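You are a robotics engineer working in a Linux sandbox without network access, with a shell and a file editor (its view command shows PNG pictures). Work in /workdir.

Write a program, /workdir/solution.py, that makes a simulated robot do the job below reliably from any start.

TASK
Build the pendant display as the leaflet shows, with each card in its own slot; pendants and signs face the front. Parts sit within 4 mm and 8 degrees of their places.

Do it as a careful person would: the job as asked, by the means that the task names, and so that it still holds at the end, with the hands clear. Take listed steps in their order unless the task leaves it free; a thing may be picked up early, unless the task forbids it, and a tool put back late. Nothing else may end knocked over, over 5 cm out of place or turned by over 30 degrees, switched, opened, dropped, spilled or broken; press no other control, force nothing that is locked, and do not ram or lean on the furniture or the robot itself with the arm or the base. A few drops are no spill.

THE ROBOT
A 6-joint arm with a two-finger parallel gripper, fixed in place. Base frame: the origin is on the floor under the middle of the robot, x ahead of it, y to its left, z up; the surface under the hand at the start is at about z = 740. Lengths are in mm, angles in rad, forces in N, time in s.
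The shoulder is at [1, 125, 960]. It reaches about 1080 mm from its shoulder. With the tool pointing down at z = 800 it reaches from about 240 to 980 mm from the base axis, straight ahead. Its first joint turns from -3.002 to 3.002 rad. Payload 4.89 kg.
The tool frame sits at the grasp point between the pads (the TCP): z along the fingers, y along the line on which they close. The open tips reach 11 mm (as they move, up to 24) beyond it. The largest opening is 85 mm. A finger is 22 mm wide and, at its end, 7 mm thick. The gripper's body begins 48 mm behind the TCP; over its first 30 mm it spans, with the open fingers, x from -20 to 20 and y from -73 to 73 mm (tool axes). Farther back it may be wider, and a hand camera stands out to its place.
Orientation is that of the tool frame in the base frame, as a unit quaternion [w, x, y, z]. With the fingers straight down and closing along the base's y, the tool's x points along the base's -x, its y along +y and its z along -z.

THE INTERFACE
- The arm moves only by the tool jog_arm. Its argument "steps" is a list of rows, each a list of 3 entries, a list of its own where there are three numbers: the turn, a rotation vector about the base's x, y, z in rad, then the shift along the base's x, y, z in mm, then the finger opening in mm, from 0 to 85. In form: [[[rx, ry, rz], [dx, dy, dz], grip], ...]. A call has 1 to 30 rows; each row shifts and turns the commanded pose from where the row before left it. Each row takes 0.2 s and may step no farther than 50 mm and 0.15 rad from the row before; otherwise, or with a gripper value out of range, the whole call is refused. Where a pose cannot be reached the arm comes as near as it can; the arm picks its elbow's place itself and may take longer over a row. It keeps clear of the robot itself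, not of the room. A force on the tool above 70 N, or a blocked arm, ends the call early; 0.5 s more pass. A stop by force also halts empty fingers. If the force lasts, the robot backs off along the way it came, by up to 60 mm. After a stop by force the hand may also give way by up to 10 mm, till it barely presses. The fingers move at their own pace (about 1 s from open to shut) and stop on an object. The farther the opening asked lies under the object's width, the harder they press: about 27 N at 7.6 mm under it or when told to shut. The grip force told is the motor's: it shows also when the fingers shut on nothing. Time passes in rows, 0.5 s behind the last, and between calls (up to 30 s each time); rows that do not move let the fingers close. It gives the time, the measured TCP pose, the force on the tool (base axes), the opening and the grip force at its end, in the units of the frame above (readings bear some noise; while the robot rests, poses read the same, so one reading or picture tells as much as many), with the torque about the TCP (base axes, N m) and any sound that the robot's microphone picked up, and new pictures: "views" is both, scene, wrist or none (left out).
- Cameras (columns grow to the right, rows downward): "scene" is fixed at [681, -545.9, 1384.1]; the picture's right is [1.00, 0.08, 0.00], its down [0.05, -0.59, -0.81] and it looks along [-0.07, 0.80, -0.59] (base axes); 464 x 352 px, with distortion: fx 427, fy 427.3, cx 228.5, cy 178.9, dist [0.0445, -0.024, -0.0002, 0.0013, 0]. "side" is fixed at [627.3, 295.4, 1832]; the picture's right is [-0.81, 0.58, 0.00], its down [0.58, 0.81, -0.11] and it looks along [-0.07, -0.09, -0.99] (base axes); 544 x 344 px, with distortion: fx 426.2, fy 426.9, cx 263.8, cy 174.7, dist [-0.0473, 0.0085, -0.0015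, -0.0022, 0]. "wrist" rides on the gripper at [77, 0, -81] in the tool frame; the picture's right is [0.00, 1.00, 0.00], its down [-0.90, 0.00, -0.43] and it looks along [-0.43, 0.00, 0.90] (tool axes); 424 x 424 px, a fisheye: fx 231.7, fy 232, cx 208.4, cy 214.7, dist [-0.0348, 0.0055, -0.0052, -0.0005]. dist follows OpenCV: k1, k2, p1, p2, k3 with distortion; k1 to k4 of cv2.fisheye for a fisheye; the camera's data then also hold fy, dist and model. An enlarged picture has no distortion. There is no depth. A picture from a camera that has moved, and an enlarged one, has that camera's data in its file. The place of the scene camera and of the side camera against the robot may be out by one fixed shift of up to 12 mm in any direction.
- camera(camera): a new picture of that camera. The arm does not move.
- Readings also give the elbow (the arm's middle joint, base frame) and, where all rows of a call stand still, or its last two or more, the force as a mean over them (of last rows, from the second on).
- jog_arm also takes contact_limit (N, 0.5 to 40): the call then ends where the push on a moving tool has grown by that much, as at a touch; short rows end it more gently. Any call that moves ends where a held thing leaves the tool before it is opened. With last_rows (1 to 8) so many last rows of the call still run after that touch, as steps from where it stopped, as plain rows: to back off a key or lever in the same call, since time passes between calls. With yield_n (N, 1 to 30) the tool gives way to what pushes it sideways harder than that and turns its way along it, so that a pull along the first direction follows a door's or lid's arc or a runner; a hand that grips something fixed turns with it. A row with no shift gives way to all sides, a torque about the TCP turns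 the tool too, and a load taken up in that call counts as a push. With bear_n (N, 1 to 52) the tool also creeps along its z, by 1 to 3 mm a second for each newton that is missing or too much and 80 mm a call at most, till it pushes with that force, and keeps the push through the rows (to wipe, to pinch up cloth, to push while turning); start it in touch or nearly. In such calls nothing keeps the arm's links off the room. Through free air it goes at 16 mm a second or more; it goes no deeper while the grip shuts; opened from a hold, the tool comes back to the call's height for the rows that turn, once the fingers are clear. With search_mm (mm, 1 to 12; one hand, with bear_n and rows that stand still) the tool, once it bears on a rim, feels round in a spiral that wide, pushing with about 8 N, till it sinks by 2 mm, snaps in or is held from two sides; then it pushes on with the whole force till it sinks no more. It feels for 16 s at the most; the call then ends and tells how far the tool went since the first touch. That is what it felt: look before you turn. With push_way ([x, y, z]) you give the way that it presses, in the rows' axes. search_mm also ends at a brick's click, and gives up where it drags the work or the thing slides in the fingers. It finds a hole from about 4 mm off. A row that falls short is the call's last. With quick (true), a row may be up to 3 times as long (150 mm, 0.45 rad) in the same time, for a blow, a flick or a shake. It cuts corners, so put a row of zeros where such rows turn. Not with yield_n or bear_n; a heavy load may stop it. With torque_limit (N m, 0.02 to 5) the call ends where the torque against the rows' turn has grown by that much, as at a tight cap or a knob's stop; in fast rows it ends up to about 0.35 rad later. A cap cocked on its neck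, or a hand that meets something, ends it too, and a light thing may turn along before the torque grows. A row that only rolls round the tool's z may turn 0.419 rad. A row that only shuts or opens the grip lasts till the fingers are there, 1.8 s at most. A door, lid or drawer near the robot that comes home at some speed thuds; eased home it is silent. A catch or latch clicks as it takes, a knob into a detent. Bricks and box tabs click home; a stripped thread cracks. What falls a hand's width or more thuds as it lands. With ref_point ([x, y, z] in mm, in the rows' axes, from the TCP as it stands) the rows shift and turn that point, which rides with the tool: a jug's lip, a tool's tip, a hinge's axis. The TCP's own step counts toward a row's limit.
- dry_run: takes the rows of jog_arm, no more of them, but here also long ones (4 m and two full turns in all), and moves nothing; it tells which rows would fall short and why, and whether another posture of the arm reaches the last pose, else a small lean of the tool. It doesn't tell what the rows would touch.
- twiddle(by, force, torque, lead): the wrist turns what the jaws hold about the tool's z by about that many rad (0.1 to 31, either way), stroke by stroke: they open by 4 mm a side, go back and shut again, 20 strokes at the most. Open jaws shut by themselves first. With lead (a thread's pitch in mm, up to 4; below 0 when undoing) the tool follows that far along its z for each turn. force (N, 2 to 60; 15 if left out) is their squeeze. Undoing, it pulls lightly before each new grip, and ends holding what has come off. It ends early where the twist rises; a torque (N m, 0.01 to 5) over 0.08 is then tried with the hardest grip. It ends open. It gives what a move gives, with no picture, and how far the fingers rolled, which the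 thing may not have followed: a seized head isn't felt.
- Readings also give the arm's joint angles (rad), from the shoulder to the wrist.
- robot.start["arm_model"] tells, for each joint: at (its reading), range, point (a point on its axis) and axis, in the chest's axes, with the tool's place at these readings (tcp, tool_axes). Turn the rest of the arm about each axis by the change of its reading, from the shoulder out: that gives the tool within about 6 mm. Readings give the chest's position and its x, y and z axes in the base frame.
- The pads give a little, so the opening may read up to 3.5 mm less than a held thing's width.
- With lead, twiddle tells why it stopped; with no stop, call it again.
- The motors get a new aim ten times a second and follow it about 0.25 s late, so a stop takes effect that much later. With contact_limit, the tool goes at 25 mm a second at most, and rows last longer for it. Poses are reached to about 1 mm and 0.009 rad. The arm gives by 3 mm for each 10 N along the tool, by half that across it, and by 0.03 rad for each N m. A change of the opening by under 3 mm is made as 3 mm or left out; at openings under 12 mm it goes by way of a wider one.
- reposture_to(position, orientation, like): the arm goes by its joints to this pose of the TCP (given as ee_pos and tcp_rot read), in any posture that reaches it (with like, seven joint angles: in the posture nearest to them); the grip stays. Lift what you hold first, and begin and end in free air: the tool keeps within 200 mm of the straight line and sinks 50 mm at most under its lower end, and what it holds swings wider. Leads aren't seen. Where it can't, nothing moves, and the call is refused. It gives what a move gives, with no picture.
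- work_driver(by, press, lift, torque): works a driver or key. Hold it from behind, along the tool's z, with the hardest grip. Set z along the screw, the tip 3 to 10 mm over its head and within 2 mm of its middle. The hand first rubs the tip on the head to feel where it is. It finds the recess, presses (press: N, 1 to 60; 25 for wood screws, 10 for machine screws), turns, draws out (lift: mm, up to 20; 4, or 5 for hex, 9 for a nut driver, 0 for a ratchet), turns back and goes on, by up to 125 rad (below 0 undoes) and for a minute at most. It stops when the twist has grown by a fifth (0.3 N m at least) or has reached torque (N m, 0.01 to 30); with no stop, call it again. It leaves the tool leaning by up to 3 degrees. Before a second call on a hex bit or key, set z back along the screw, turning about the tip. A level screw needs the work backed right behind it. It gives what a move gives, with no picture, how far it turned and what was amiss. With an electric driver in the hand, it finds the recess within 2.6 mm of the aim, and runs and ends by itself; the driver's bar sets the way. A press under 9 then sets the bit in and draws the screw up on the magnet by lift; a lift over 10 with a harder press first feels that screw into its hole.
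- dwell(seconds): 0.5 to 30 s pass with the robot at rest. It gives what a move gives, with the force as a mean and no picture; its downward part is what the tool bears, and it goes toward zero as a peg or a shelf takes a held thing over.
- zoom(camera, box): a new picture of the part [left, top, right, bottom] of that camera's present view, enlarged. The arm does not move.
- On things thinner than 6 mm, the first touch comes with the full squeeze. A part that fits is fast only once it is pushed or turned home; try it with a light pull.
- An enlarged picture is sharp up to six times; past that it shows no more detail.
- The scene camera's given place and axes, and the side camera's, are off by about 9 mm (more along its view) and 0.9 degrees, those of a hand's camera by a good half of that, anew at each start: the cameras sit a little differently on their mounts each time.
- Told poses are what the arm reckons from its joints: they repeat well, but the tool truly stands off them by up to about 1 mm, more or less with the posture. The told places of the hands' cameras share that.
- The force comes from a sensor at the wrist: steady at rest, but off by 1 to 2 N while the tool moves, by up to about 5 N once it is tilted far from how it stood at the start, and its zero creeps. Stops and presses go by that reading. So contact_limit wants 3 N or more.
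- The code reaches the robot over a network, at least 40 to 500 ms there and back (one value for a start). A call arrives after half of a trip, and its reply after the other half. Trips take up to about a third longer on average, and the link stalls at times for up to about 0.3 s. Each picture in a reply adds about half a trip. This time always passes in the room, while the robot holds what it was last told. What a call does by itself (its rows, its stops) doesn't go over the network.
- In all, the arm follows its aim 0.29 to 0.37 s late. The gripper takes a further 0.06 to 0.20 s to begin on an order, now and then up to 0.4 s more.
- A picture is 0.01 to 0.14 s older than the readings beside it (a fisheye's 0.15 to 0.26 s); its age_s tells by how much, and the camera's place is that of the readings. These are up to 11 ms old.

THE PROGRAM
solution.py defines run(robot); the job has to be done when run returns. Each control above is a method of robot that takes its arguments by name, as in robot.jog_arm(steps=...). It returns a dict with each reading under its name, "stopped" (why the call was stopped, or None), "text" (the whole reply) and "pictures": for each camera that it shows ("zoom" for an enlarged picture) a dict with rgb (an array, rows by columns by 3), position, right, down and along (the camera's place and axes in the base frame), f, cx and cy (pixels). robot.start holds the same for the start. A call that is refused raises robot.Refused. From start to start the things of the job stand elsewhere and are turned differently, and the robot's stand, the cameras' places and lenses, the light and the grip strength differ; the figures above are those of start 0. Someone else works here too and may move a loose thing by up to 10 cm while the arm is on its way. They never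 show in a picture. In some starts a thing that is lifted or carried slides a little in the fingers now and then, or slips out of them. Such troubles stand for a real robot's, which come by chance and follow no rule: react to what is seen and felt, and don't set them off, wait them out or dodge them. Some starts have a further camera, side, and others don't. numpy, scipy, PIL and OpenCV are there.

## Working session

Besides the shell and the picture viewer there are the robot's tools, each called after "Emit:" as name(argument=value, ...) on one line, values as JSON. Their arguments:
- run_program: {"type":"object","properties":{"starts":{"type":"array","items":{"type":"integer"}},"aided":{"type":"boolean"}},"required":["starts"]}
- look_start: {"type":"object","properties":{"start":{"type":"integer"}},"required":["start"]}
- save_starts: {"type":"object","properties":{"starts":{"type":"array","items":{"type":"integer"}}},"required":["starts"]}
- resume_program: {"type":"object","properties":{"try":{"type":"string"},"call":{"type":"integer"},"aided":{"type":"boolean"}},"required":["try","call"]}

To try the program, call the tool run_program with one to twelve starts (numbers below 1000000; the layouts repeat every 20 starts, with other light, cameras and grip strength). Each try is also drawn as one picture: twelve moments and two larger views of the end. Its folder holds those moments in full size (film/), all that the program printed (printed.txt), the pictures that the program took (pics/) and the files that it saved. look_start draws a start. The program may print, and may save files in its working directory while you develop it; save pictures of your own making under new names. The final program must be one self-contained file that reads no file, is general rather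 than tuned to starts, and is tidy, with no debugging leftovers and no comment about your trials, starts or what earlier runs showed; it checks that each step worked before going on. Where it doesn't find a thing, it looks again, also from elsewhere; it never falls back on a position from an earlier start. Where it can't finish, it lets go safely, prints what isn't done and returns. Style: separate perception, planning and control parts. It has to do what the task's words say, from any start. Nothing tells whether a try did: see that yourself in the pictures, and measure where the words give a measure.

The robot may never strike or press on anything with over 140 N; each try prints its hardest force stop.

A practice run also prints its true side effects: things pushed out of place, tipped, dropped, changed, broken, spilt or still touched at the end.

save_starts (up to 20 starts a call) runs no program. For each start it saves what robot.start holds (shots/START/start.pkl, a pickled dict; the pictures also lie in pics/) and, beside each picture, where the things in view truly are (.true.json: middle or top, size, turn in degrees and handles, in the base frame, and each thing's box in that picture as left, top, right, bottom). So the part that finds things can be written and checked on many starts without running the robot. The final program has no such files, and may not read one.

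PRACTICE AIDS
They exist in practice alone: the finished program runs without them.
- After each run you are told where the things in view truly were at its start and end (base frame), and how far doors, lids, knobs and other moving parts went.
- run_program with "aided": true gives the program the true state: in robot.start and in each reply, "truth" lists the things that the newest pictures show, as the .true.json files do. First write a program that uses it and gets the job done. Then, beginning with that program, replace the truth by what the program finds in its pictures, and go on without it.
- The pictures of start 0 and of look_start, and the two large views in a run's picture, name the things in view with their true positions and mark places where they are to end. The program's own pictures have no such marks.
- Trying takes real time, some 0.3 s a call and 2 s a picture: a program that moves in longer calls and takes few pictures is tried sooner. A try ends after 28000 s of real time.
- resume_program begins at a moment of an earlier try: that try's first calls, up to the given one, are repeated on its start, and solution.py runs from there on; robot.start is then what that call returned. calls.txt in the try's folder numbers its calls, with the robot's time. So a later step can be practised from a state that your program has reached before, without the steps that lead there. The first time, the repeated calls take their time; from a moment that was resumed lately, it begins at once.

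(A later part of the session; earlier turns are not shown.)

```bash
cd /workdir; ls; ls src dev; wc -l src/*.py; cat dev/build.sh; ls runs | tail -30
```

```text
__pycache__
bak_src_019
dev
pics
runs
shots
solution.py
src
src_old
start0
tmp
dev:
build.sh
cards.py
collect.py
drops.py
ed.py
geo.py
hooks.py
inject.py
late.py
load.py
lv.py
show.py
sm.py
sm2.py
truth.py
x1.py
x2.py
x3.py
x_lib.py

src:
10_geometry.py
20_models.py
25_leaflet.py
30_vision.py
35_finding.py
37_hunting.py
40_planning.py
45_grasps.py
50_control.py
55_survey.py
60_job.py
   133 src/10_geometry.py
   202 src/20_models.py
   198 src/25_leaflet.py
   242 src/30_vision.py
   304 src/35_finding.py
   200 src/37_hunting.py
   164 src/40_planning.py
   300 src/45_grasps.py
   165 src/50_control.py
   282 src/55_survey.py
   282 src/60_job.py
  2472 total
#!/bin/bash
# usage: build.sh [extra dev files...]
cd /workdir; cat src/*.py "$@" > solution.py; python3 -m py_compile solution.py && wc -l solution.py
017_start20
017_start28
017_start34
017_start36
017_start38
017_start39
018_start21
018_start22
018_start23
018_start24
018_start25
018_start26
018_start27
018_start29
019_start30
019_start31
019_start32
019_start33
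019_start35
019_start37
019_start41
019_start42
020_start10
020_start15
020_start3
020_start7
021_start1
021_start10
021_start12
021_start5
```

```bash
cd /workdir; cat src/60_job.py
```

```text
# ======================================================================
# Control: picking a part up and setting it down
# ======================================================================

ENTRY = 9.0         # how far over the rim of its place a part is lined up
PROBES = [(0, 0), (0, -4.5), (0, 0), (-1.5, 0), (1.5, 0), (0, 1.3), (0, -1.3), (-3, 0), (3, 0), (0, 2.6), (0, -2.6),
          (-1.5, 1.3), (1.5, -1.3), (1.5, 1.3), (-1.5, -1.3), (-4.5, 0), (4.5, 0), (-6, 0), (6, 0)]


class Handler:
    """Carries out moves, by sight and by touch."""

    def __init__(self, pilot, surveyor):
        self.pilot, self.surveyor = pilot, surveyor

    def carry_out(self, move):
        """Takes the part to its place. If it won't go there, it is put back where it was."""
        pilot = self.pilot
        origin = self.pick(move)
        taken = pilot.grasp
        for last_try in (False, True):
            try:
                self.align(move, taken, 0.35 if last_try else 0.5)
                self.lower(move.place)
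                return self.release(move.grip.width + move.place.spare, move.grip.standoff)
            except Slip:
                raise
            except Trouble as trouble:
                note("TROUBLE", trouble)  # dev
                pilot.feel_to(shift(z=40) @ pilot.aim, 4.0, 15)
                if last_try:
                    pilot.travel_over(shift(z=30) @ origin)
                    raise
                self.surveyor.look_round(move.place.pose[:3, 3], ((-60, 15), (60, 15)))

    def pick(self, move):
        """Grips a part and lifts it. Gives the tool's pose in which it could be put back."""
        pilot, part, grip, plumb = self.pilot, move.part, move.grip, self.pilot.world.plumb
        part.pose, wider = move.start, hand_boxes(grip.width + 2 * SPARE)
        roomy = grip.width < 5 and clearance(part.pose @ grip.tool @ wider, pilot.world.obstacles([part])) > 5
        pilot.grip = grip.width + SPARE * (1 + roomy)
        hover = part.pose @ grip.tool @ shift(z=-grip.standoff)
        pilot.travel_over(hover)
        if pilot.aim[2, 3] > hover[2, 3] + 5 and pilot.feel_to(hover, 20.0, 8):
            raise Trouble(f"the hand met something on its way to the {part.name}")
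        for reach in (6, 0):
            before = part.pose  # dev
            if not self.surveyor.fit_loose(part, reach):
                raise Trouble(f"the {part.name} is not where it was")
            note("pick", part.name, twist(inverse(before) @ part.pose))  # dev
            if pilot.feel_to(plumb(part) @ shift(*3 * grip.by_edges * grip.normal) @ grip.tool, 4.0, 6):
                raise Trouble(f"the fingers met something at the {part.name}")
        if grip.by_edges:
            self.touch_down(grip, part.pose[:3, :3] @ grip.normal)
        pilot.set_grip(0)
        note("grip", pilot.reading["opening"], pilot.force)  # dev
        if not pilot.holds(grip.width):
            raise Trouble(f"the {part.name} is not between the fingers")
        origin = shift(*move.way) @ pilot.aim
        off = twist(inverse(plumb(part) @ grip.tool) @ pilot.tool) * (1, 0, 1, 0, 1, 0)
        pilot.held, pilot.held_width, pilot.grasp = part, grip.width, grip.tool @ pose(off[:3], off[3:])
        for way in [SKIM * UP, move.way] * int(move.way.any()) + [22 * UP]:
            if pilot.feel_to(shift(*way) @ pilot.tool, 2.0, 15):
                raise Trouble(f"the {part.name} does not come free")
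        return origin

    def touch_down(self, grip, normal):
        """Feels for what a thin part lies on, and backs off as far as the fingertips advance when they shut."""
        pilot = self.pilot
        advance = fingertip(grip.width) - fingertip(grip.width + SPARE)
        if pilot.feel_to(shift(*-normal * (advance + 7) * max(normal[2], 0.7)) @ pilot.aim, 0.8, 3):
            note("touch", pilot.tool[2, 3], pilot.aim[2, 3], pilot.force)  # dev
            pilot.follow([pilot.aim @ shift(z=-0.8 * advance)])

    def align(self, move, taken, least):
        """Brings the held part over its place, seeing both in the same pictures. Its board needs the support least."""
        pilot, part, place = self.pilot, move.part, move.place

        def entry(height=ENTRY):
            return shift(*place.way * (place.depth + height)) @ place.handover

        pilot.travel_over(entry(ENTRY + 12) @ pilot.grasp)
        for attempt in range(4):
            part.pose = pilot.tool @ inverse(pilot.grasp)
            goal = part.at(place.handover).corners
            feet = goal[:, 2] < goal[:, 2].min() + 6
            views = pilot.look(np.r_[part.corners, goal[feet].mean(0) + CORNERS * (40, 40, 10)])
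            found = self.surveyor.fit_board(views, place.board, 0 if attempt else 5, least)
            if not found and place.depth and not attempt:
                raise Trouble(f"the {place.board.name} is not where it was")
            self.surveyor.fit_held(views, taken, move.grip.regular)
            miss = np.abs((part.corners - part.at(entry()).corners)[feet, :2]).max()
            note("miss", round(miss, 2), twist(inverse(entry()) @ part.pose))  # dev
            if attempt and miss < (0.9 if place.depth else 3):
                break
            if attempt:
                pilot.aim = stepped(pilot.aim, 0.6 * step_between(pilot.aim, pilot.tool))
            if pilot.feel_to(entry() @ pilot.grasp, 4.0, 6):
                raise Trouble(f"the {part.name} met something over its place")

    def lower(self, place):
        """Lowers the part till it stops. Where it lands on a slot's rim, it is lifted and tried a little aside."""
        pilot, part, way = self.pilot, self.pilot.held, place.way
        goal, start, slide = part.at(place.handover), pilot.aim, 0.0
        across = goal.pose[:3, 1]
        for x, y in PROBES if place.depth else PROBES[:1]:
            above = shift(*np.cross(across, way) * x + across * y) @ start
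            pilot.follow(line(pilot.aim, shift(*way * ((start - pilot.aim)[:3, 3] @ way)) @ pilot.aim, 8) + [above])
            for limit in (6, 18):
                touched = pilot.feel_to(shift(*-way * (ENTRY + place.depth + 5)) @ above, 1.4, limit)
                part.pose = pilot.tool @ inverse(pilot.grasp)
                height = (part.middle - goal.middle) @ way
                note("down", (x, y), bool(touched), twist(inverse(goal.pose) @ part.pose), round(height, 1), pilot.force)  # dev
                if part.shape in PLATES or not 1.8 < height < place.depth - 2:
                    break
            if place.carriers and not touched and height < -4.2:
                raise Trouble(f"nothing bears the {part.name} at its place")
            if height < slide + (place.leeway if place.depth else 8):
                part.pose = part.likely = place.pose
                return
            slide = max(slide, height - place.depth)
        raise Trouble(f"the {part.name} does not go into its place")

    def release(self, opening, standoff):
        """Opens the fingers and draws them off the part."""
        pilot = self.pilot
        pilot.held, pilot.held_width = None, 0.0
        pilot.set_grip(min(opening, 85.0))
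        pilot.follow(line(pilot.aim, pilot.aim @ shift(z=-standoff), 8))

    def back_off(self):
        """After a trouble: sets a held part down on what is under it, lets go and draws the hand back."""
        pilot, part = self.pilot, self.pilot.held
        if part:
            pilot.held_width, width = 0.0, pilot.held_width
            if pilot.holds(width):
                height = part.at(pilot.tool @ inverse(pilot.grasp)).corners[:, 2].min() - pilot.world.table
                pilot.feel_to(shift(z=-height - 3) @ pilot.aim, 3.0, 5)
            part.pose = part.likely = pilot.tool @ inverse(pilot.grasp)
        self.release(max(pilot.opening + SPARE, pilot.grip), HOVER + 15)

    def drag(self, drag):
        """Presses the shut fingertips on a part and draws it along."""
        pilot, part = self.pilot, drag.part
        pilot.grip = 0.0
        near, *_, far = drawn_back(drag.tool)
        pilot.travel_over(far)
        if any(pilot.feel_to(goal, 8.0, 6) for goal in (far, near)) or not pilot.feel_to(shift(z=-8) @ drag.tool, 0.8, 3):
            raise Trouble(f"the {part.name} is not under the fingertips")
        pilot.follow([shift(z=-1.2) @ pilot.tool])
        note("drag", pilot.force, twist(inverse(drag.tool) @ pilot.tool))  # dev
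        start = pilot.tool
        pilot.feel_to(shift(*drag.way) @ pilot.aim, 3.0, 15)
        note("dragged", pilot.force, twist(inverse(drag.tool) @ pilot.tool))  # dev
        part.pose = shift(*(pilot.tool - start)[:3, 3]) @ part.pose
        pilot.follow(drawn_back(pilot.aim))


# ======================================================================
# The job
# ======================================================================

class Builder:
    """Fills the seats in the leaflet's order. One that can't be filled for now is tried again after the next."""

    STEPS, DRAGS = 36, 6    # for one seat, at most
    ALL_STEPS = 160         # for the whole display, at most
    SETBACK = 3             # the steps that a failure counts as, on top of its own

    def __init__(self, robot):
        self.world = World()
        self.pilot = Pilot(robot, self.world)
        self.surveyor = Surveyor(self.pilot, self.world, robot.start["pictures"]["scene"])
        self.handler = Handler(self.pilot, self.surveyor)
        self.steps, self.grudges = collections.Counter(), collections.defaultdict(collections.Counter)

    def build(self):
        """Builds the display, looks it over, and puts right what has been disturbed on the way."""
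        seats = self.world.seats
        self.surveyor.survey()
        for _ in range(3):
            while any(self.fill(seat) for seat in seats if seat.ready and self.may_work_on(seat)):
                pass
            plates = [seat for seat in seats if seat.part and seat.part.shape in PLATES]
            for _, row in itertools.groupby(plates, lambda seat: seat.carriers):
                self.surveyor.inspect(list(row))
            if all(seat.part for seat in seats):
                return

    def may_work_on(self, seat):
        return self.steps[seat] < self.STEPS and sum(self.steps.values()) < self.ALL_STEPS

    def fill(self, seat):
        """Works on a seat for as long as there is a step to take. Tells whether the display has changed."""
        world, built = self.world, self.world.built
        try:
            if all(part.name != seat.kind for part in world.loose):
                self.steps[seat] += self.SETBACK
                self.surveyor.find_again(next(p for p in world.parts if p.name == seat.kind and p.pose is None))
            while not seat.part and self.may_work_on(seat):
                self.steps[seat] += 1
                for rail in [part for part in world.loose if part.shape is RAIL and self.steps[seat] % 5 == 0]:
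                    self.surveyor.seek(rail)
                self.attempt(self.next_step(seat), seat)
        except Trouble as trouble:
            print(f"The {seat.name} has to wait: {trouble}.")
            note("FAILED", seat.name, trouble)  # dev
            self.steps[seat] += self.SETBACK
        return world.built != built

    def next_step(self, seat):
        """A move or drag that helps to fill the seat. What lies where the display is built goes first."""
        world, chain, grudges = self.world, self.pilot.chain, self.grudges[seat]
        intruders = [part for part in world.loose if world.in_the_way(part)]
        fitting = [part for part in intruders or world.loose if part.name == seat.kind]
        if not seat.ready:
            fitting, intruders = [], [part for part in fitting if world.board_under(part) is world.base]
        if not fitting + intruders:
            raise Trouble("it can't be found" if seat.ready else "what carries it is not in place")
        part = (fitting + intruders)[0]
        drags = grudges["drags"] < self.DRAGS and not world.in_slot(part)
        elusive = part.shape in PLATES and grudges["misses"] > 2 * (grudges["drags"] + 1)
        step = (drags and elusive and plan_drag(chain, world, part, grudges)
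                or plan_move(chain, world, fitting, seat, grudges) or plan_move(chain, world, intruders, None, grudges)
                or drags and plan_drag(chain, world, part, grudges) or plan_clearing(chain, world, part, grudges))
        if not step:
            raise Trouble(f"there is no room to grip the {part.name}")
        return step

    def attempt(self, step, seat):
        """Carries out a move or a drag, and sees where the part has got to."""
        part, hints, grudges = step.part, [step.part.pose], self.grudges[seat]
        if isinstance(step, Move): note("MOVE", seat.name, part.name, round(step.cost, 1), type(step.place).__name__, twist(step.place.frame), twist(step.grip.tool), step.grip.width, round(np.linalg.norm(twist(step.place.short)[3:]), 2))  # dev
        else: note("DRAG", part.name, step.cost, twist(step.tool), step.way)  # dev
        self.world.unseat(part)
        try:
            if isinstance(step, Drag):
                self.handler.drag(step)
            else:
                hints.append(step.place.pose)
                grudges[step.place.frame.tobytes()] += 2 * (step.place is not seat)
                self.handler.carry_out(step)
                seat.part = part if step.place is seat else None
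        except Trouble as trouble:
            print(f"{seat.name}: {trouble}.")
            note("TROUBLE", trouble)  # dev
            grudges["misses"] += not self.pilot.held
            self.handler.back_off()
            if isinstance(trouble, Slip):
                return self.surveyor.find_again(part, hints)
            self.steps[seat] += self.SETBACK
            if isinstance(step, Move):
                grudges[step.grip] += 3
            self.surveyor.look_round(part.middle, ((-60, 15), (60, 15)))
        if seat.part:
            self.surveyor.inspect([seat])
        else:
            self.surveyor.seek(part, hints)
        for carrier in step.place.carriers if isinstance(step, Move) and not seat.part else ():
            if carrier.part:
                self.surveyor.inspect([carrier])

    def finish(self):
        """Leaves the hand empty and above everything."""
        pilot = self.pilot
        if pilot.held:
            self.handler.back_off()
        rise = max(self.world.table + 260 - pilot.aim[2, 3], 0)
        pilot.follow(line(pilot.aim, shift(z=rise) @ pilot.aim, 20))


def run(robot):
    builder = Builder(robot)
    for stage in (builder.build, builder.finish):
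        try:
            stage()
        except (Trouble, robot.Refused) as trouble:
            print(f"Stopped: {trouble}.")
    missing = [seat.name for seat in builder.world.seats if not seat.part]
    print("Not in place: " + ", ".join(missing) + "." if missing else "The display is built.")
```

```bash
cd /workdir; cat src/10_geometry.py src/20_models.py
```

```text
"""Builds the pendant display as its leaflet shows.

The hand camera is calibrated on the display's base, and models of the parts are fitted to the edges in
its pictures. Each part is located just before it is gripped, measured again in the hand together with its
seat, lowered under a force limit and checked once it has been let go.

Parts: geometry, models, perception, planning, control, and the job that ties them together.
"""

import collections
import functools
import itertools

import cv2
import numpy as np
from scipy.optimize import least_squares, linear_sum_assignment
from scipy.spatial.transform import Rotation

# ======================================================================
# Geometry (mm, rad; poses are 4 x 4 matrices)
# ======================================================================

DEG = np.pi / 180
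UP = np.array([0.0, 0.0, 1.0])
CORNERS = np.array(list(itertools.product((-1.0, 1.0), repeat=3)))


def pose(position=(0, 0, 0), turn=(0, 0, 0)):
    """The pose with this position and this rotation vector."""
    result = np.eye(4)
    result[:3, :3] = cv2.Rodrigues(np.array(turn, float))[0]
    result[:3, 3] = position
    return result


def shift(x=0.0, y=0.0, z=0.0):
    return pose((x, y, z))


def spin(x=0.0, y=0.0, z=0.0):
    return pose(turn=(x, y, z))


def turn_of(matrix):
    return Rotation.from_matrix(matrix[:3, :3]).as_rotvec()


def twist(frame):
    """Position and rotation vector of a pose, as six numbers."""
    return np.r_[frame[:3, 3], turn_of(frame)]


def inverse(frame):
    return np.linalg.inv(frame)


def apply(frame, points):
    return np.asarray(points, float) @ frame[:3, :3].T + frame[:3, 3]


def unit(vectors):
    return vectors / (np.linalg.norm(vectors, axis=-1, keepdims=True) + 1e-12)


def wrap(angle):
    return (angle + np.pi) % (2 * np.pi) - np.pi


def heading(frame):
    """The direction of a pose's x axis, seen from above."""
    return bearing(frame[:3, 0])


def bearing(vector):
    return np.arctan2(vector[1], vector[0])


def level(position, direction):
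    return pose(position, (0, 0, direction))


def step_between(a, b):
    """Shift and turn, in the room's axes, that lead from one pose to another."""
    return np.r_[b[:3, 3] - a[:3, 3], turn_of(b[:3, :3] @ a[:3, :3].T)]


def stepped(frame, step):
    result = spin(*step[3:]) @ frame
    result[:3, 3] = frame[:3, 3] + step[:3]
    return result


def box(x, y, z):
    """A box as the map from the cube [-1, 1]^3; each side is a range, or a number for plus and minus that."""
    low, high = np.array([(-r, r) if np.isscalar(r) else sorted(r) for r in (x, y, z)], float).T
    return shift(*(low + high) / 2) @ np.diag(np.r_[(high - low) / 2, 1])


def bar(a, b, width, radius):
    """A box round the line between two points of the y-z plane."""
    way = np.subtract(b, a)
    return pose((0, *a), (np.arctan2(way[1], way[0]), 0, 0)) @ box(width, (0, np.hypot(*way)), radius)


def corners_of(boxes):
    return np.einsum("nij,kj->nki", boxes[:, :3, :3], CORNERS) + boxes[:, None, :3, 3]


def rays_hit(origin, ends, boxes, skin=0.2):
    """Which straight lines from origin to ends pass through one of the boxes, deeper than its skin."""
    back = np.linalg.inv(boxes)
    limits = 1 - skin / np.linalg.norm(boxes[:, :3, :3], axis=1)
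    start = back[:, :3, :3] @ origin + back[:, :3, 3]
    way = np.einsum("nij,pj->pni", back[:, :3, :3], ends - origin) + 1e-12
    first, second = (-limits - start) / way, (limits - start) / way
    enter, leave = np.minimum(first, second).max(2), np.maximum(first, second).min(2)
    return ((enter < leave) & (leave > 0) & (enter < 1)).any(1)


def clearance(first, second, enough=40.0):
    """The least gap between two sets of boxes by separating axes, up to enough; below zero they overlap."""
    spans = [np.abs(boxes[:, :3, :3]).sum(2) for boxes in (first, second)]
    apart = np.abs(first[:, None, :3, 3] - second[None, :, :3, 3]) - spans[0][:, None] - spans[1][None]
    i, j = np.nonzero(apart.max(2) < enough)
    if not len(i):
        return enough
    a, b = first[i, :3, :3].transpose(0, 2, 1), second[j, :3, :3].transpose(0, 2, 1)
    crossed = np.cross(unit(a)[:, :, None], unit(b)[:, None]).reshape(-1, 9, 3)
    axes = unit(np.concatenate([a, b, crossed + 1e-7], 1))
    gaps = np.abs(np.einsum("nki,ni->nk", axes, first[i, :3, 3] - second[j, :3, 3]))
    gaps -= np.abs(axes @ np.concatenate([a, b], 1).transpose(0, 2, 1)).sum(2)
    return min(gaps.max(1).min(), enough)


# ======================================================================
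# Models. A part's origin is the middle of its underside, x runs along
# its long side, y towards its back and z up.
# ======================================================================

def loop(corners):
    corners = [np.array(c, float) for c in corners]
    return list(zip(corners, corners[1:] + corners[:1]))


def rim(x, y, z, at=(0, 0)):
    """The outline of a level rectangle with these half sizes."""
    return loop([(at[0] + a * x, at[1] + b * y, z) for a, b in ((-1, -1), (1, -1), (1, 1), (-1, 1))])


def circle(radius, at, corners=10):
    return [(at[0] + radius * np.cos(a), at[1] + radius * np.sin(a)) for a in np.arange(corners) * 2 * np.pi / corners]


def plate(outline, half):
    """The edges of an upright plate with this outline in x and z."""
    faces = [edge for y in (-half, half) for edge in loop([(x, y, z) for x, z in outline])]
    return faces + [((x, -half, z), (x, half, z)) for x, z in outline]


def rounded_plate(x, half, height, radius):
    """The edges of an upright rectangular plate with rounded corners."""
    cut = 0.3 * radius
    right = [(x - radius, 0), (x - cut, cut), (x, radius), (x, height - radius), (x - cut, height - cut),
             (x - radius, height)]
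    outline = right + [(-a, b) for a, b in reversed(right)]
    return plate(outline, half)[:24] + [((a, -half, b), (a, half, b)) for a, b in outline[1::3]]


def spots(xs, ys, z):
    return np.array([(x, y, z) for x in np.atleast_1d(xs) for y in np.atleast_1d(ys)], float)


def face_spots(xs, heights, y):
    return spots(xs, heights, y)[:, [0, 2, 1]]


class Shape:
    """A part's solid boxes, and the points along its edges that pictures are searched for.

    rods are round bars, seen by their flanks; sunk edges lie in a recess of the top;
    marks are spots on the lettering, which tells the part's front and top from its other faces.
    """

    def __init__(self, boxes, edges, spacing, rods=(), sunk=(), marks=None):
        self.boxes, self.marks = np.array(boxes), marks
        self.corners = corners_of(self.boxes).reshape(-1, 3)
        self.low, self.high = self.corners.min(0), self.corners.max(0)
        self.middle, self.half = (self.low + self.high) / 2, (self.high - self.low) / 2
        lines = [(a, b, 0.0, 0.0) for a, b in edges]
        lines += [(a, b, side * radius, 0.0) for a, b, radius in rods for side in (-1, 1)]
        lines += [(a, b, 0.0, BOARD - a[2]) for a, b in sunk]
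        rows = []
        for a, b, radius, depth in lines:
            a, b = np.array(a, float), np.array(b, float)
            length = np.linalg.norm(b - a)
            count = max(round(length / spacing), min(round(length / 1.2), 3), 1)
            rows += [np.r_[a + (b - a) * (i + 0.5) / count, (b - a) / length, radius, depth] for i in range(count)]
        rows = np.array(rows).reshape(-1, 8)
        self.points, self.tangents, self.radii, self.depths = rows[:, :3], rows[:, 3:6], rows[:, 6], rows[:, 7]


def figure(y, *outlines):
    """Outlines in x and z that stand out this far from the middle of a card."""
    return Shape(CARD.boxes, [edge for outline in outlines for edge in loop([(x, y, z) for x, z in outline])], 2.5)


TABLE_HEIGHT = 740.0                                    # roughly; it is measured at each start
BOARD = 18.0                                            # thickness of base, tray, rack and rails
GROOVE, NAME_SLOT, SOCKET = 10.0, 10.0, 14.0             # depths: for the sides, the nameplate, all other slots
GROOVE_X, GROOVE_Y, NAME_SLOT_Y = 130.0, 15.0, -68.0
STEPS = ((-46.0, 24.0), (-10.0, 46.0), (26.0, 68.0))    # a side's pegs: place along it, height of the step
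PEG = 12.5
FORK_X, FORK_FLOOR, FORK_TOP = 54.0, 110.0, 132.0
NOTCH = 8.0                                             # the header's notches sit astride the forks' floors
SLOT_X = (-90.0, -30.0, 30.0, 90.0)
RACK_SLOTS = [(x, y) for y in (-62.0, -10.0, 42.0, 94.0) for x in (-72.0, 0.0, 72.0)]
TRAY_SLOTS, LONG_SLOT_Y = ((-76.0, -52.0), (76.0, -52.0)), -103.0

BASE = Shape([box(145, 85, (0, BOARD))],
             rim(145, 85, BOARD) + rim(145, 85, 0) + rim(51.55, 2.2, BOARD, (0, NAME_SLOT_Y))[1::2], 5,
             sunk=[e for x in (-GROOVE_X, GROOVE_X) for e in rim(6.3, 62.3, BOARD - 1.3, (x, GROOVE_Y))]
             + rim(50.3, 1.8, BOARD - 1.3, (0, NAME_SLOT_Y)))
SIDE = Shape([box(62, 6, (0, 24)), box((-26, 62), 6, (0, 46)), box((10, 62), 6, (0, 68)), box((46, 62), 6, (0, 110)),
              box((46, 51.7), 6, (0, 132)), box((56.3, 62), 6, (0, 132))],
             plate([(-62, 0), (-62, 24), (-26, 24), (-26, 46), (10, 46), (10, 68), (46, 68), (46, 132), (50.4, 132),
                    (51.7, 130.5), (51.7, 110), (56.3, 110), (56.3, 130.5), (57.6, 132), (62, 132), (62, 0)], 6), 3,
             rods=[((x, 0, z + 1), (x, 0, z + 9), 2.5) for x, z in STEPS])
RAIL_SLOTS = [edge for x in SLOT_X for edge in rim(22.3, 1.4, BOARD - 1.6, (x, 0))]
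RAIL = Shape([box(140, 12, (0, BOARD))],
             plate([(-140, 0), (-140, BOARD), (140, BOARD), (140, 0)], 12)
             + [e for x in (-120, 120) for e in loop([(x, -12, 0), (x, -12, BOARD), (x, 12, BOARD), (x, 12, 0)])]
             + [e for x in (-GROOVE_X, GROOVE_X) for e in loop([(*p, BOARD) for p in circle(3.2, (x, 0))])], 4,
             sunk=RAIL_SLOTS)
SLOTS = Shape(RAIL.boxes, (), 4, sunk=RAIL_SLOTS)
HEADER = Shape([box(142, 2, (0, 58))], rounded_plate(142, 2, 58, 3), 4, marks=face_spots(np.arange(-90, 90, 3), 41, -2))
NAMEPLATE = Shape([box(50, 1.5, (0, 32))], plate([(-50, 0), (-50, 32), (50, 32), (50, 0)], 1.5), 2.5,
                  marks=face_spots(np.linspace(-32, 32, 15), (22.5, 26.5, 30), -1.5))
CARD = Shape([box(22, 1, (0, 62))], rounded_plate(22, 1, 62, 2.5), 3)
PENDANTS = {"ring": figure(-2.6, circle(13, (0, 33), 18), circle(8, (0, 33), 14)),
            "round": figure(-4.1, circle(13, (0, 33), 18), circle(11, (0, 33), 16)),
            "diamond": figure(-2.8, [(0, 48), (12, 33), (0, 18), (-12, 33)]),
            "bar": figure(-2.3, [(-5, 47.5), (5, 47.5), (5, 18.5), (-5, 18.5)])}
BAIL = figure(-2.5, circle(2.6, (0, 48.7), 20))
TRAY = Shape([box(155, 122, (0, BOARD))], rim(155, 122, BOARD) + rim(155, 122, 0), 6,
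             sunk=[e for slot in TRAY_SLOTS for e in rim(62.3, 6.3, BOARD - 1.3, slot)]
             + rim(142.5, 2.3, BOARD - 1.3, (0, LONG_SLOT_Y)))
RACK = Shape([box(110, 132, (0, BOARD))], rim(110, 132, BOARD) + rim(110, 132, 0), 5,
             sunk=[e for slot in RACK_SLOTS for e in rim(22.3, 1.4, BOARD - 1.6, slot)])
LEAFLET = Shape([box(213, (0, 60), (0, 304))], loop([(-213, 0, 0), (213, 0, 0), (213, 0, 304), (-213, 0, 304)]), 8)
PLATES = (CARD, NAMEPLATE, HEADER)
LEAFLET_LEAN = spin(x=-31 * DEG)
FLIPS = [spin(*np.pi * axis) for axis in np.eye(4)[:, :3]]  # the turns that leave a box's outline as it is

CAMERA_IN_TOOL = pose((77, 0, -82), (0, -25.4 * DEG, 0)) @ spin(z=np.pi / 2)
POINTING_DOWN = spin(y=np.pi)


def fingertip(opening):
    """How far the fingertips reach beyond the tool's origin."""
    return np.sqrt(57.5 ** 2 - (opening / 2 - 5.5) ** 2) - 33.2


def finger_boxes(opening):
    """Both fingers with their linkages, in the tool's frame."""
    half, tip = opening / 2, fingertip(opening)
    crank = 0.8 * (1 - opening / 85) - 0.12
    pivot, knuckle = (half + 7.7, tip - 44.5), (half + 27, tip - 50.5)
    elbow = (33 + 32 * np.cos(crank), -84 + 32 * np.sin(crank))
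    finger = np.array([box(11, (half, half + 7), (tip - 38, tip)),
                       box(11, (half + 6, half + 12), (tip - 38, tip - 11)),
                       bar((half + 7, tip - 42), (half + 29, tip - 49), 11, 5.5),
                       bar(np.add(knuckle, (-2, 3)), np.add(elbow, (2, -3)), 13, 6.5),
                       bar(np.add(pivot, (0, 5)), (13, -78), 19.5, 6.5),
                       bar(elbow, (30, -84), 13, 8)])
    return np.concatenate([finger, spin(z=np.pi) @ finger])


def hand_boxes(opening):
    """The whole hand with its camera, in the tool's frame."""
    return np.concatenate([finger_boxes(opening), [box(20, 32, (-78, -48)), box(40, 44, (-150, -76)),
                                                   box((30, 120), 22, (-125, -70)), box((-66, -30), 30, (-150, -88)),
                                                   box(48, 48, (-300, -140))]])


class Body:
    """A thing in the room, with its pose as far as it is known; likely is a pose that tells its way round."""

    def __init__(self, name, shape, frame=None):
        self.name, self.shape, self.pose, self.likely = name, shape, frame, frame

    @property
    def boxes(self):
        return self.pose @ self.shape.boxes

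    @property
    def corners(self):
        return apply(self.pose, self.shape.corners)

    @property
    def middle(self):
        return apply(self.pose, self.shape.middle)

    def at(self, frame):
        return Body(self.name, self.shape, frame)

    def turned(self, turn):
        """Its pose after a turn about its own middle."""
        return self.pose @ shift(*self.shape.middle) @ turn @ shift(*-self.shape.middle)

    def distance_to(self, frame):
        """How far the corner that is farthest from its place in that pose would have to go."""
        return np.linalg.norm(self.corners - apply(frame, self.shape.corners), axis=1).max()


def stood(shape, turn):
    """The pose of a part that is turned like this, with its middle over the origin and its lowest point there."""
    frame = turn @ shift(*-shape.middle)
    return shift(z=-apply(frame, shape.corners)[:, 2].min()) @ frame


def joined(bodies, origin):
    """Bodies that move as one, about this origin."""
    shape = Shape(inverse(origin) @ boxes_of(bodies), (), 1)
    frames = [inverse(origin) @ body.pose for body in bodies]
    shape.middle = np.zeros(3)
    shape.points = np.concatenate([apply(frame, b.shape.points) for frame, b in zip(frames, bodies)])
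    shape.tangents = np.concatenate([b.shape.tangents @ frame[:3, :3].T for frame, b in zip(frames, bodies)])
    shape.radii = np.concatenate([body.shape.radii for body in bodies])
    shape.depths = np.concatenate([body.shape.depths for body in bodies])
    return Body(bodies[0].name, shape, origin)


def boxes_of(bodies):
    return np.concatenate([body.boxes for body in bodies])
```

```bash
cd /workdir; cat src/35_finding.py
```

```text
# ======================================================================
# Perception: finding things on the table, and telling the cards apart
# ======================================================================

# Colours against the table's: log of red over green, log of blue over green, log of brightness.
MATERIALS = {"table": (0.03, 0.0, 0.05), "dark": (0.77, -0.8, -0.35), "pale": (0.51, -0.32, 0.25),
             "cream": (0.41, -0.18, 0.62), "red": (1.25, -0.45, -0.8), "paper": (0.29, 0.15, 0.85),
             "yellow": (0.5, -1.5, 0.4)}


def tints(colours, reference):
    red, green, blue = np.moveaxis(np.log((colours + 2) / reference), -1, 0)
    return np.stack([red - green, blue - green, green], -1)


def materials(colours, reference):
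    """How likely each of the materials is for these colours."""
    misses = (tints(colours, reference)[..., None, :] - np.float32(list(MATERIALS.values()))) / (0.13, 0.35, 0.33)
    likely = np.exp(-0.5 * (misses ** 2).sum(-1))
    return likely / (likely.sum(-1, keepdims=True) + 0.003)


def border(x, y, z):
    """Points round a level rectangle."""
    return np.r_[spots(np.linspace(-0.9, 0.9, 7) * x, (-y, y), z), spots((-x, x), np.linspace(-0.9, 0.9, 7) * y, z)]


def outline(x, y, z, ends=7):
    """The clues that a level rectangle gives: edges along x, and edges along y."""
    return [("along", spots(np.linspace(-0.9, 0.9, 9) * x, (-y, y), z)),
            ("across", spots((-x, x), np.linspace(-0.8, 0.8, ends) * y, z))]


def board_clues(shape, material):
    x, y, z = shape.high
    return outline(x, y, z) + [(material, border(x - 8, y - 8, z)), ("table", border(x + 22, y + 22, z))]


def rail_clues(half, height):
    return outline(140, half, height, 2)[:1] + outline(120, half, height, 2)[1:] + [
        ("cream", spots(np.linspace(-112, 112, 9), (4.5 - half, half - 4.5), height)),
        ("dark", spots((-135, -125), (4 - half, half - 4), height)),
        ("dark", spots((125, 135), (4 - half, half - 4), height))]


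def sheet_spots(xs, heights):
    return apply(LEAFLET_LEAN, face_spots(xs, heights, 0))


BOARD_CLUES = {"base": board_clues(BASE, "dark"), "tray": board_clues(TRAY, "pale cream"),
               "rack": board_clues(RACK, "pale cream")}
LEAFLET_CLUES = [("along", sheet_spots(np.linspace(-200, 200, 15), 0)),
                 ("paper", sheet_spots(np.linspace(-200, 200, 9), 10)),
                 ("paper", sheet_spots((-203, 203), (10, 50, 100))),
                 ("table", spots(np.linspace(-200, 200, 9), -12, 0))]


class TopView:
    """Pictures laid flat on level planes, where things are looked for by their clues: edges and materials."""

    CELL, MARGIN = 3.0, 80

    def __init__(self, views, centre, reach):
        self.views, self.count = views, 2 * round(reach / self.CELL)
        ticks = (np.arange(self.count + 2 * self.MARGIN) - self.count // 2 - self.MARGIN) * self.CELL
        self.grid = np.stack(np.meshgrid(ticks, ticks), -1) + centre[:2]
        self.places = self.grid[self.MARGIN:-self.MARGIN, self.MARGIN:-self.MARGIN]
        self.layers = {}

    def layer(self, height):
        """Edges and materials at that height, taken mostly from the pictures that look down most steeply."""
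        height = round(height)
        if height not in self.layers:
            points = np.dstack([self.grid, np.full(self.grid.shape[:2], height)])
            total, weights = 0, 1e-3
            for view in self.views:
                pixels = view.project(points)
                colours = view.sample(pixels)
                weight = (view.shows(pixels) * unit(view.camera[:3, 3] - points)[..., 2] ** 8)[..., None]
                clues = np.dstack([edge_field(colours, view.floor), materials(colours, view.table_colour)])
                total, weights = total + weight * clues, weights + weight
            maps = cv2.GaussianBlur(np.float32(total / weights), (0, 0), 0.7)
            self.layers[height] = dict(zip(["straight", "slanting", *MATERIALS], cv2.split(maps)))
        return self.layers[height]

    def evidence(self, clue, height, direction):
        layer = self.layer(height)
        if clue in ("along", "across"):
            angle = 2 * direction + (np.pi if clue == "along" else 0)
            return cv2.addWeighted(layer["straight"], np.cos(angle), layer["slanting"], np.sin(angle), 0)
        return sum(layer[name] for name in clue.split())

    def find(self, clues, floor, directions, wanted=1):
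        """The likeliest poses, with their scores, for a thing that stands at the height floor."""
        best, turned = np.zeros((2, self.count, self.count), np.float32)
        for direction in directions:
            score = np.ones_like(best)
            for clue, points in clues:
                total = np.zeros_like(best)
                cells = np.rint(apply(spin(z=direction), points)[:, :2] / self.CELL).astype(int) + self.MARGIN
                for height in np.unique(points[:, 2]):
                    image = self.evidence(clue, floor + height, direction)
                    for column, row in cells[points[:, 2] == height]:
                        total += image[row:row + self.count, column:column + self.count]
                score *= np.maximum(total / len(points), 0) + 0.05
            turned[score > best] = direction
            best = np.maximum(best, score)
        found = []
        for _ in range(wanted):
            at = np.unravel_index(best.argmax(), best.shape)
            found.append((best[at] ** (1 / len(clues)), level((*self.places[at], floor), turned[at])))
            best[np.linalg.norm(self.places - self.places[at], axis=2) < 20] = 0
        return found


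HALF_TURN = np.arange(0, 180, 2) * DEG
FULL_TURN = np.arange(0, 360, 3) * DEG


def resting(body, shove, sink, lean, turn):
    """Six numbers in the body's own axes: this much along the table and up, this much tilt and turn."""
    upness = np.abs(body.pose[2, :3]) > 0.7
    return np.r_[np.where(upness, sink, shove), np.where(upness, turn, lean)]


# How far a part may have moved in a regular grip, in the tool's axes.
SLACK = {CARD: (0.05, 0.3, 0.05, 0.002, 0.001, 0.003), NAMEPLATE: (0.3, 0.3, 0.1, 0.002, 0.002, 0.003),
         SIDE: (0.5, 0.3, 0.3, 0.002, 0.003, 0.003), RAIL: (2, 0.4, 1, 0.004, 0.02, 0.004),
         HEADER: (2, 0.4, 1, 0.004, 0.02, 0.004)}


def freedom_of(body):
    """How far a thing at rest may be off, once it is roughly found; flat things may lean in their slots."""
    freedom = resting(body, 2.0, 0.3, 0.002, 0.02)
    if body.shape in PLATES and body.pose[2, 2] > 0.9:
        freedom[3] = 0.05
    return freedom


def locate(views, body, scene, reach=0.0):
    """Fits a thing at rest that is within reach of where it is thought to be, and gives its support."""
    if reach:
        turn = min(0.12, 1.2 * reach / body.shape.high[0])
        search(views, body, scene, resting(body, reach, 0, 0, turn), max(1.0, reach / 7))
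    refine(views, {body: freedom_of(body)}, scene)
    return support(views, body, scene)


def fit_seated(views, part, scene):
    """Fits a part that should be in its seat, but may sit high, be cocked or lean. Gives its support."""
    def fit(height, spans, freedom):
        frame, foot = part.pose @ shift(z=height), shift(z=SOCKET / 2)
        group = joined([part.at(frame)], frame @ foot)
        search(views, group, others, np.array(spans), 0.8)
        refine(views, {group: freedom}, others)
        return support(views, group, others), group.pose @ inverse(foot)

    others = [body for body in scene if body is not part]
    if part.shape in PLATES:
        fits = [fit(height, (2, 0, spread, 0.12, tilt, 0), (0.6, 0.3, 0.3, 0.06, 0.004 + tilt / 6, 0.004))
                for height, spread, tilt in ((0, 0, 0), (11, 4, 0), (5, 1.6, 6 / part.shape.half[0]))]
    else:
        fits = [fit(height, (0, 0, spread, 0, tilt, 0), (0.5, 0.3, 1.0, 0.005, 0.008, 0.004))
                for height, spread, tilt in ((0, 0, 0), (7, 5, 0.06))]
    rival = max(fits[1:], key=lambda pair: pair[0])
    note("rival", round(rival[0], 2))  # dev
    found, part.pose = rival if rival[0] > fits[0][0] + 0.1 else fits[0]
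    return found


def figure_shown(views, figure, scene):
    """How clearly the outline of a figure on a part shows."""
    count = sum(len(Trace(view, figure, scene).points) for view in views)
    return (support(views, figure, scene) - 0.4) * min(count / 20, 1)


def pattern(views, part, scene):
    """How clearly a part's slots, pendant or lettering show where they should: below zero if not, zero if hidden."""
    normal, others = part.pose[:3, 2] if part.shape is RAIL else -part.pose[:3, 1], [b for b in scene if b is not part]
    views, total = [view for view in views if unit(view.camera[:3, 3] - part.middle) @ normal > 0.25], 0.0
    if part.shape is RAIL:
        return figure_shown(views, Body("slots", SLOTS, part.pose), others)
    if part.shape is CARD:
        for figure in (Body("pendant", shape, part.pose) for shape in (PENDANTS[part.name.split()[1]], BAIL)):
            refine(views, {figure: (0.3, 0.4, 0.3, 0.002, 0.002, 0.002)}, others, blurs=(0.8, 0.5))
            total += figure_shown(views, figure, others)
        return total
    points = apply(part.pose, part.shape.marks)
    for view in views:
        pixels = view.project(points)
        seen = view.shows(pixels) & ~view.hidden(points + 2 * normal, others)
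        if seen.mean() > 0.3:
            steps = np.diff(np.log(view.sample(pixels[None, seen])[0] + view.floor), axis=0)
            total += seen.mean() * (np.minimum(np.abs(steps).max(1), 0.5).mean() - 0.07)
    return total


def orient(views, part, scene, likely):
    """Of the ways round that look alike in outline, takes the one that the pattern shows, else the likely one.

    Tells whether the pictures allow for that one.
    """
    def score(frame):
        guess = part.at(frame)
        refine(views, {guess: (0.5, 1.5, 1.5, 0.03, 0.005, 0.005)}, others, blurs=(1.5, 1.0, 0.5))
        agreement = 0.02 * frame[:3, 0] @ likely[:3, 0] + 0.01 * frame[:3, 2] @ likely[:3, 2]
        note("orient", round(pattern(views, guess, others), 3), round(agreement, 3), frame[2, :3].round(1))  # dev
        return pattern(views, guess, others) + agreement

    if part.shape is SIDE:
        return True
    others = [body for body in scene if body is not part]
    best, part.pose = max(((score(frame), frame) for frame in map(part.turned, FLIPS)), key=lambda pair: pair[0])
    return best > -0.2


def calibrate(views, base):
    """Finds how the camera sits on the hand, from pictures of the base from several sides. Gives that mount."""
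    corners, seen = BASE.corners[1::2], []
    for view in views:
        fits = []
        for turn in (0, np.pi):
            guess = base.at(base.pose @ spin(z=turn))
            search([view], guess, (), np.array([28, 28, 16, 0, 0, 0.05]), 4.0)
            search([view], guess, (), np.array([4, 4, 8, 0.025, 0.015, 0.015]), 2.0)
            refine([view], {guess: (5, 5, 5, 0.02, 0.02, 0.02)}, blurs=(2.5, 2, 1.5, 1, 0.7, 0.5))
            fits.append((support([view], guess, ()), guess.pose))
        seen.append(fits)
    side = np.argmax([sum(fits[i][0] for fits in seen) for i in (0, 1)])
    seen = [fits[side][1] for fits in seen]

    def misses(x):
        mount, points = pose(x[:3], x[3:6]), apply(level(x[6:9], x[9]), corners)
        errors = [v.lens(apply(inverse(v.told @ mount), points)) - v.project(apply(frame, corners))
                  for v, frame in zip(views, seen)]
        return np.r_[np.ravel(errors), x[:3] / 8, x[3:6] / 0.015]

    x = least_squares(misses, np.r_[np.zeros(6), seen[0][:3, 3], heading(seen[0])], loss="soft_l1").x
    base.pose = level(x[6:9], x[9])
    return adjust_mount(views, pose(x[:3], x[3:6]), base, ())


def adjust_mount(views, mount, base, scene):
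    """Improves a roughly known mount on the edges of the base, and gives it."""
    for view in views:
        view.mount = mount
    moved = refine(views, {base: (2, 2, 2, 1e-4, 1e-4, 0.01)}, scene, (2.5, 2, 1.5, 1, 0.7, 0.5, 0.35, 0.3),
                   mount_freedom=(3, 3, 3, 0.008, 0.008, 0.008))
    mount = mount @ pose(moved[1, :3], moved[1, 3:])
    for view in views:
        view.mount = mount
    return mount


def find_rails(views, top, scene, table, wanted):
    """The rails that stand or lie on the table or on one of the boards."""
    fits = []
    for floor in (table, table + BOARD):
        for half, height, roll in ((12, 18, np.eye(4)), (9, 24, shift(0, 9, 12) @ spin(x=np.pi / 2))):
            for _, frame in top.find(rail_clues(half, height), floor, HALF_TURN, wanted + 2):
                rail = Body("rail", RAIL, frame @ roll)
                below = rays_hit(rail.middle, rail.middle - [[0, 0, 20]], boxes_of(scene), skin=-4)[0]
                if (below or floor == table) and clearance(rail.boxes, boxes_of(scene)) > -8:
                    fits.append((locate(views, rail, scene, 6), rail))
    rails = []
    for fit, rail in sorted(fits, key=lambda pair: -pair[0]):
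        note("rail?", round(fit, 2), rail.middle.round(), rail.pose[2, 2].round(1))  # dev
        if fit > 0.5 and len(rails) < wanted and clearance(rail.boxes, boxes_of(scene + rails)) > -3:
            rails.append(rail)
    return rails


CARD_TINTS = {"black": (0.42, 0.05, -2.1), "teal": (-1.5, 0.1, -0.3), "white": (0.35, -0.04, 0.45)}
BLUE, ORANGE, BRASS = (-0.3, 0.8, -0.8), (0.9, -1.8, -0.4), (0.67, -2.4, -0.1)


def colour_at(view, body, points):
    return np.median(view.sample(view.project(apply(body.pose, points))[None])[0], 0)


def card_misfits(view, card, reference):
    """How badly a card's face fits each name, by the card's colour and by its pendant's middle and flanks."""
    def misfit(seen, wanted):
        return np.linalg.norm((seen - wanted) * (1, 0.5, 0.6))

    ground, middle, flanks = (tints(colour_at(view, card, points), reference) for points in (
        face_spots((-16, -13, 13, 16), (48, 53), -1), face_spots((-1, 1), (29, 31, 33), -3), face_spots((-7, 7), 31, -3)))
    pendants = {"ring": (ground, flanks), "round": (BLUE, BLUE), "diamond": (ORANGE, ORANGE), "bar": (BRASS, ground)}
    return {f"{colour} {pendant} card": misfit(ground, tint) + misfit(middle, centre) + 0.5 * misfit(flanks, sides)
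            for colour, tint in CARD_TINTS.items() for pendant, (centre, sides) in pendants.items()}


def name_cards(views, cards, table_colour):
    """Gives each card its name, using every name once. Tells how many were not each card's first choice."""
    costs = 0
    for view in views:
        table = [card_misfits(view, card, table_colour * view.table_colour[1] / table_colour[1]) for card in cards]
        costs = costs + np.array([list(row.values()) for row in table])
    choices = linear_sum_assignment(costs)[1]
    for card, choice in zip(cards, choices):
        card.name = list(table[0])[choice]
    note("names", (choices != costs.argmin(1)).sum(), np.diff(np.sort(costs, 1)[:, :2]).min())  # dev
    return int((choices != costs.argmin(1)).sum())
```

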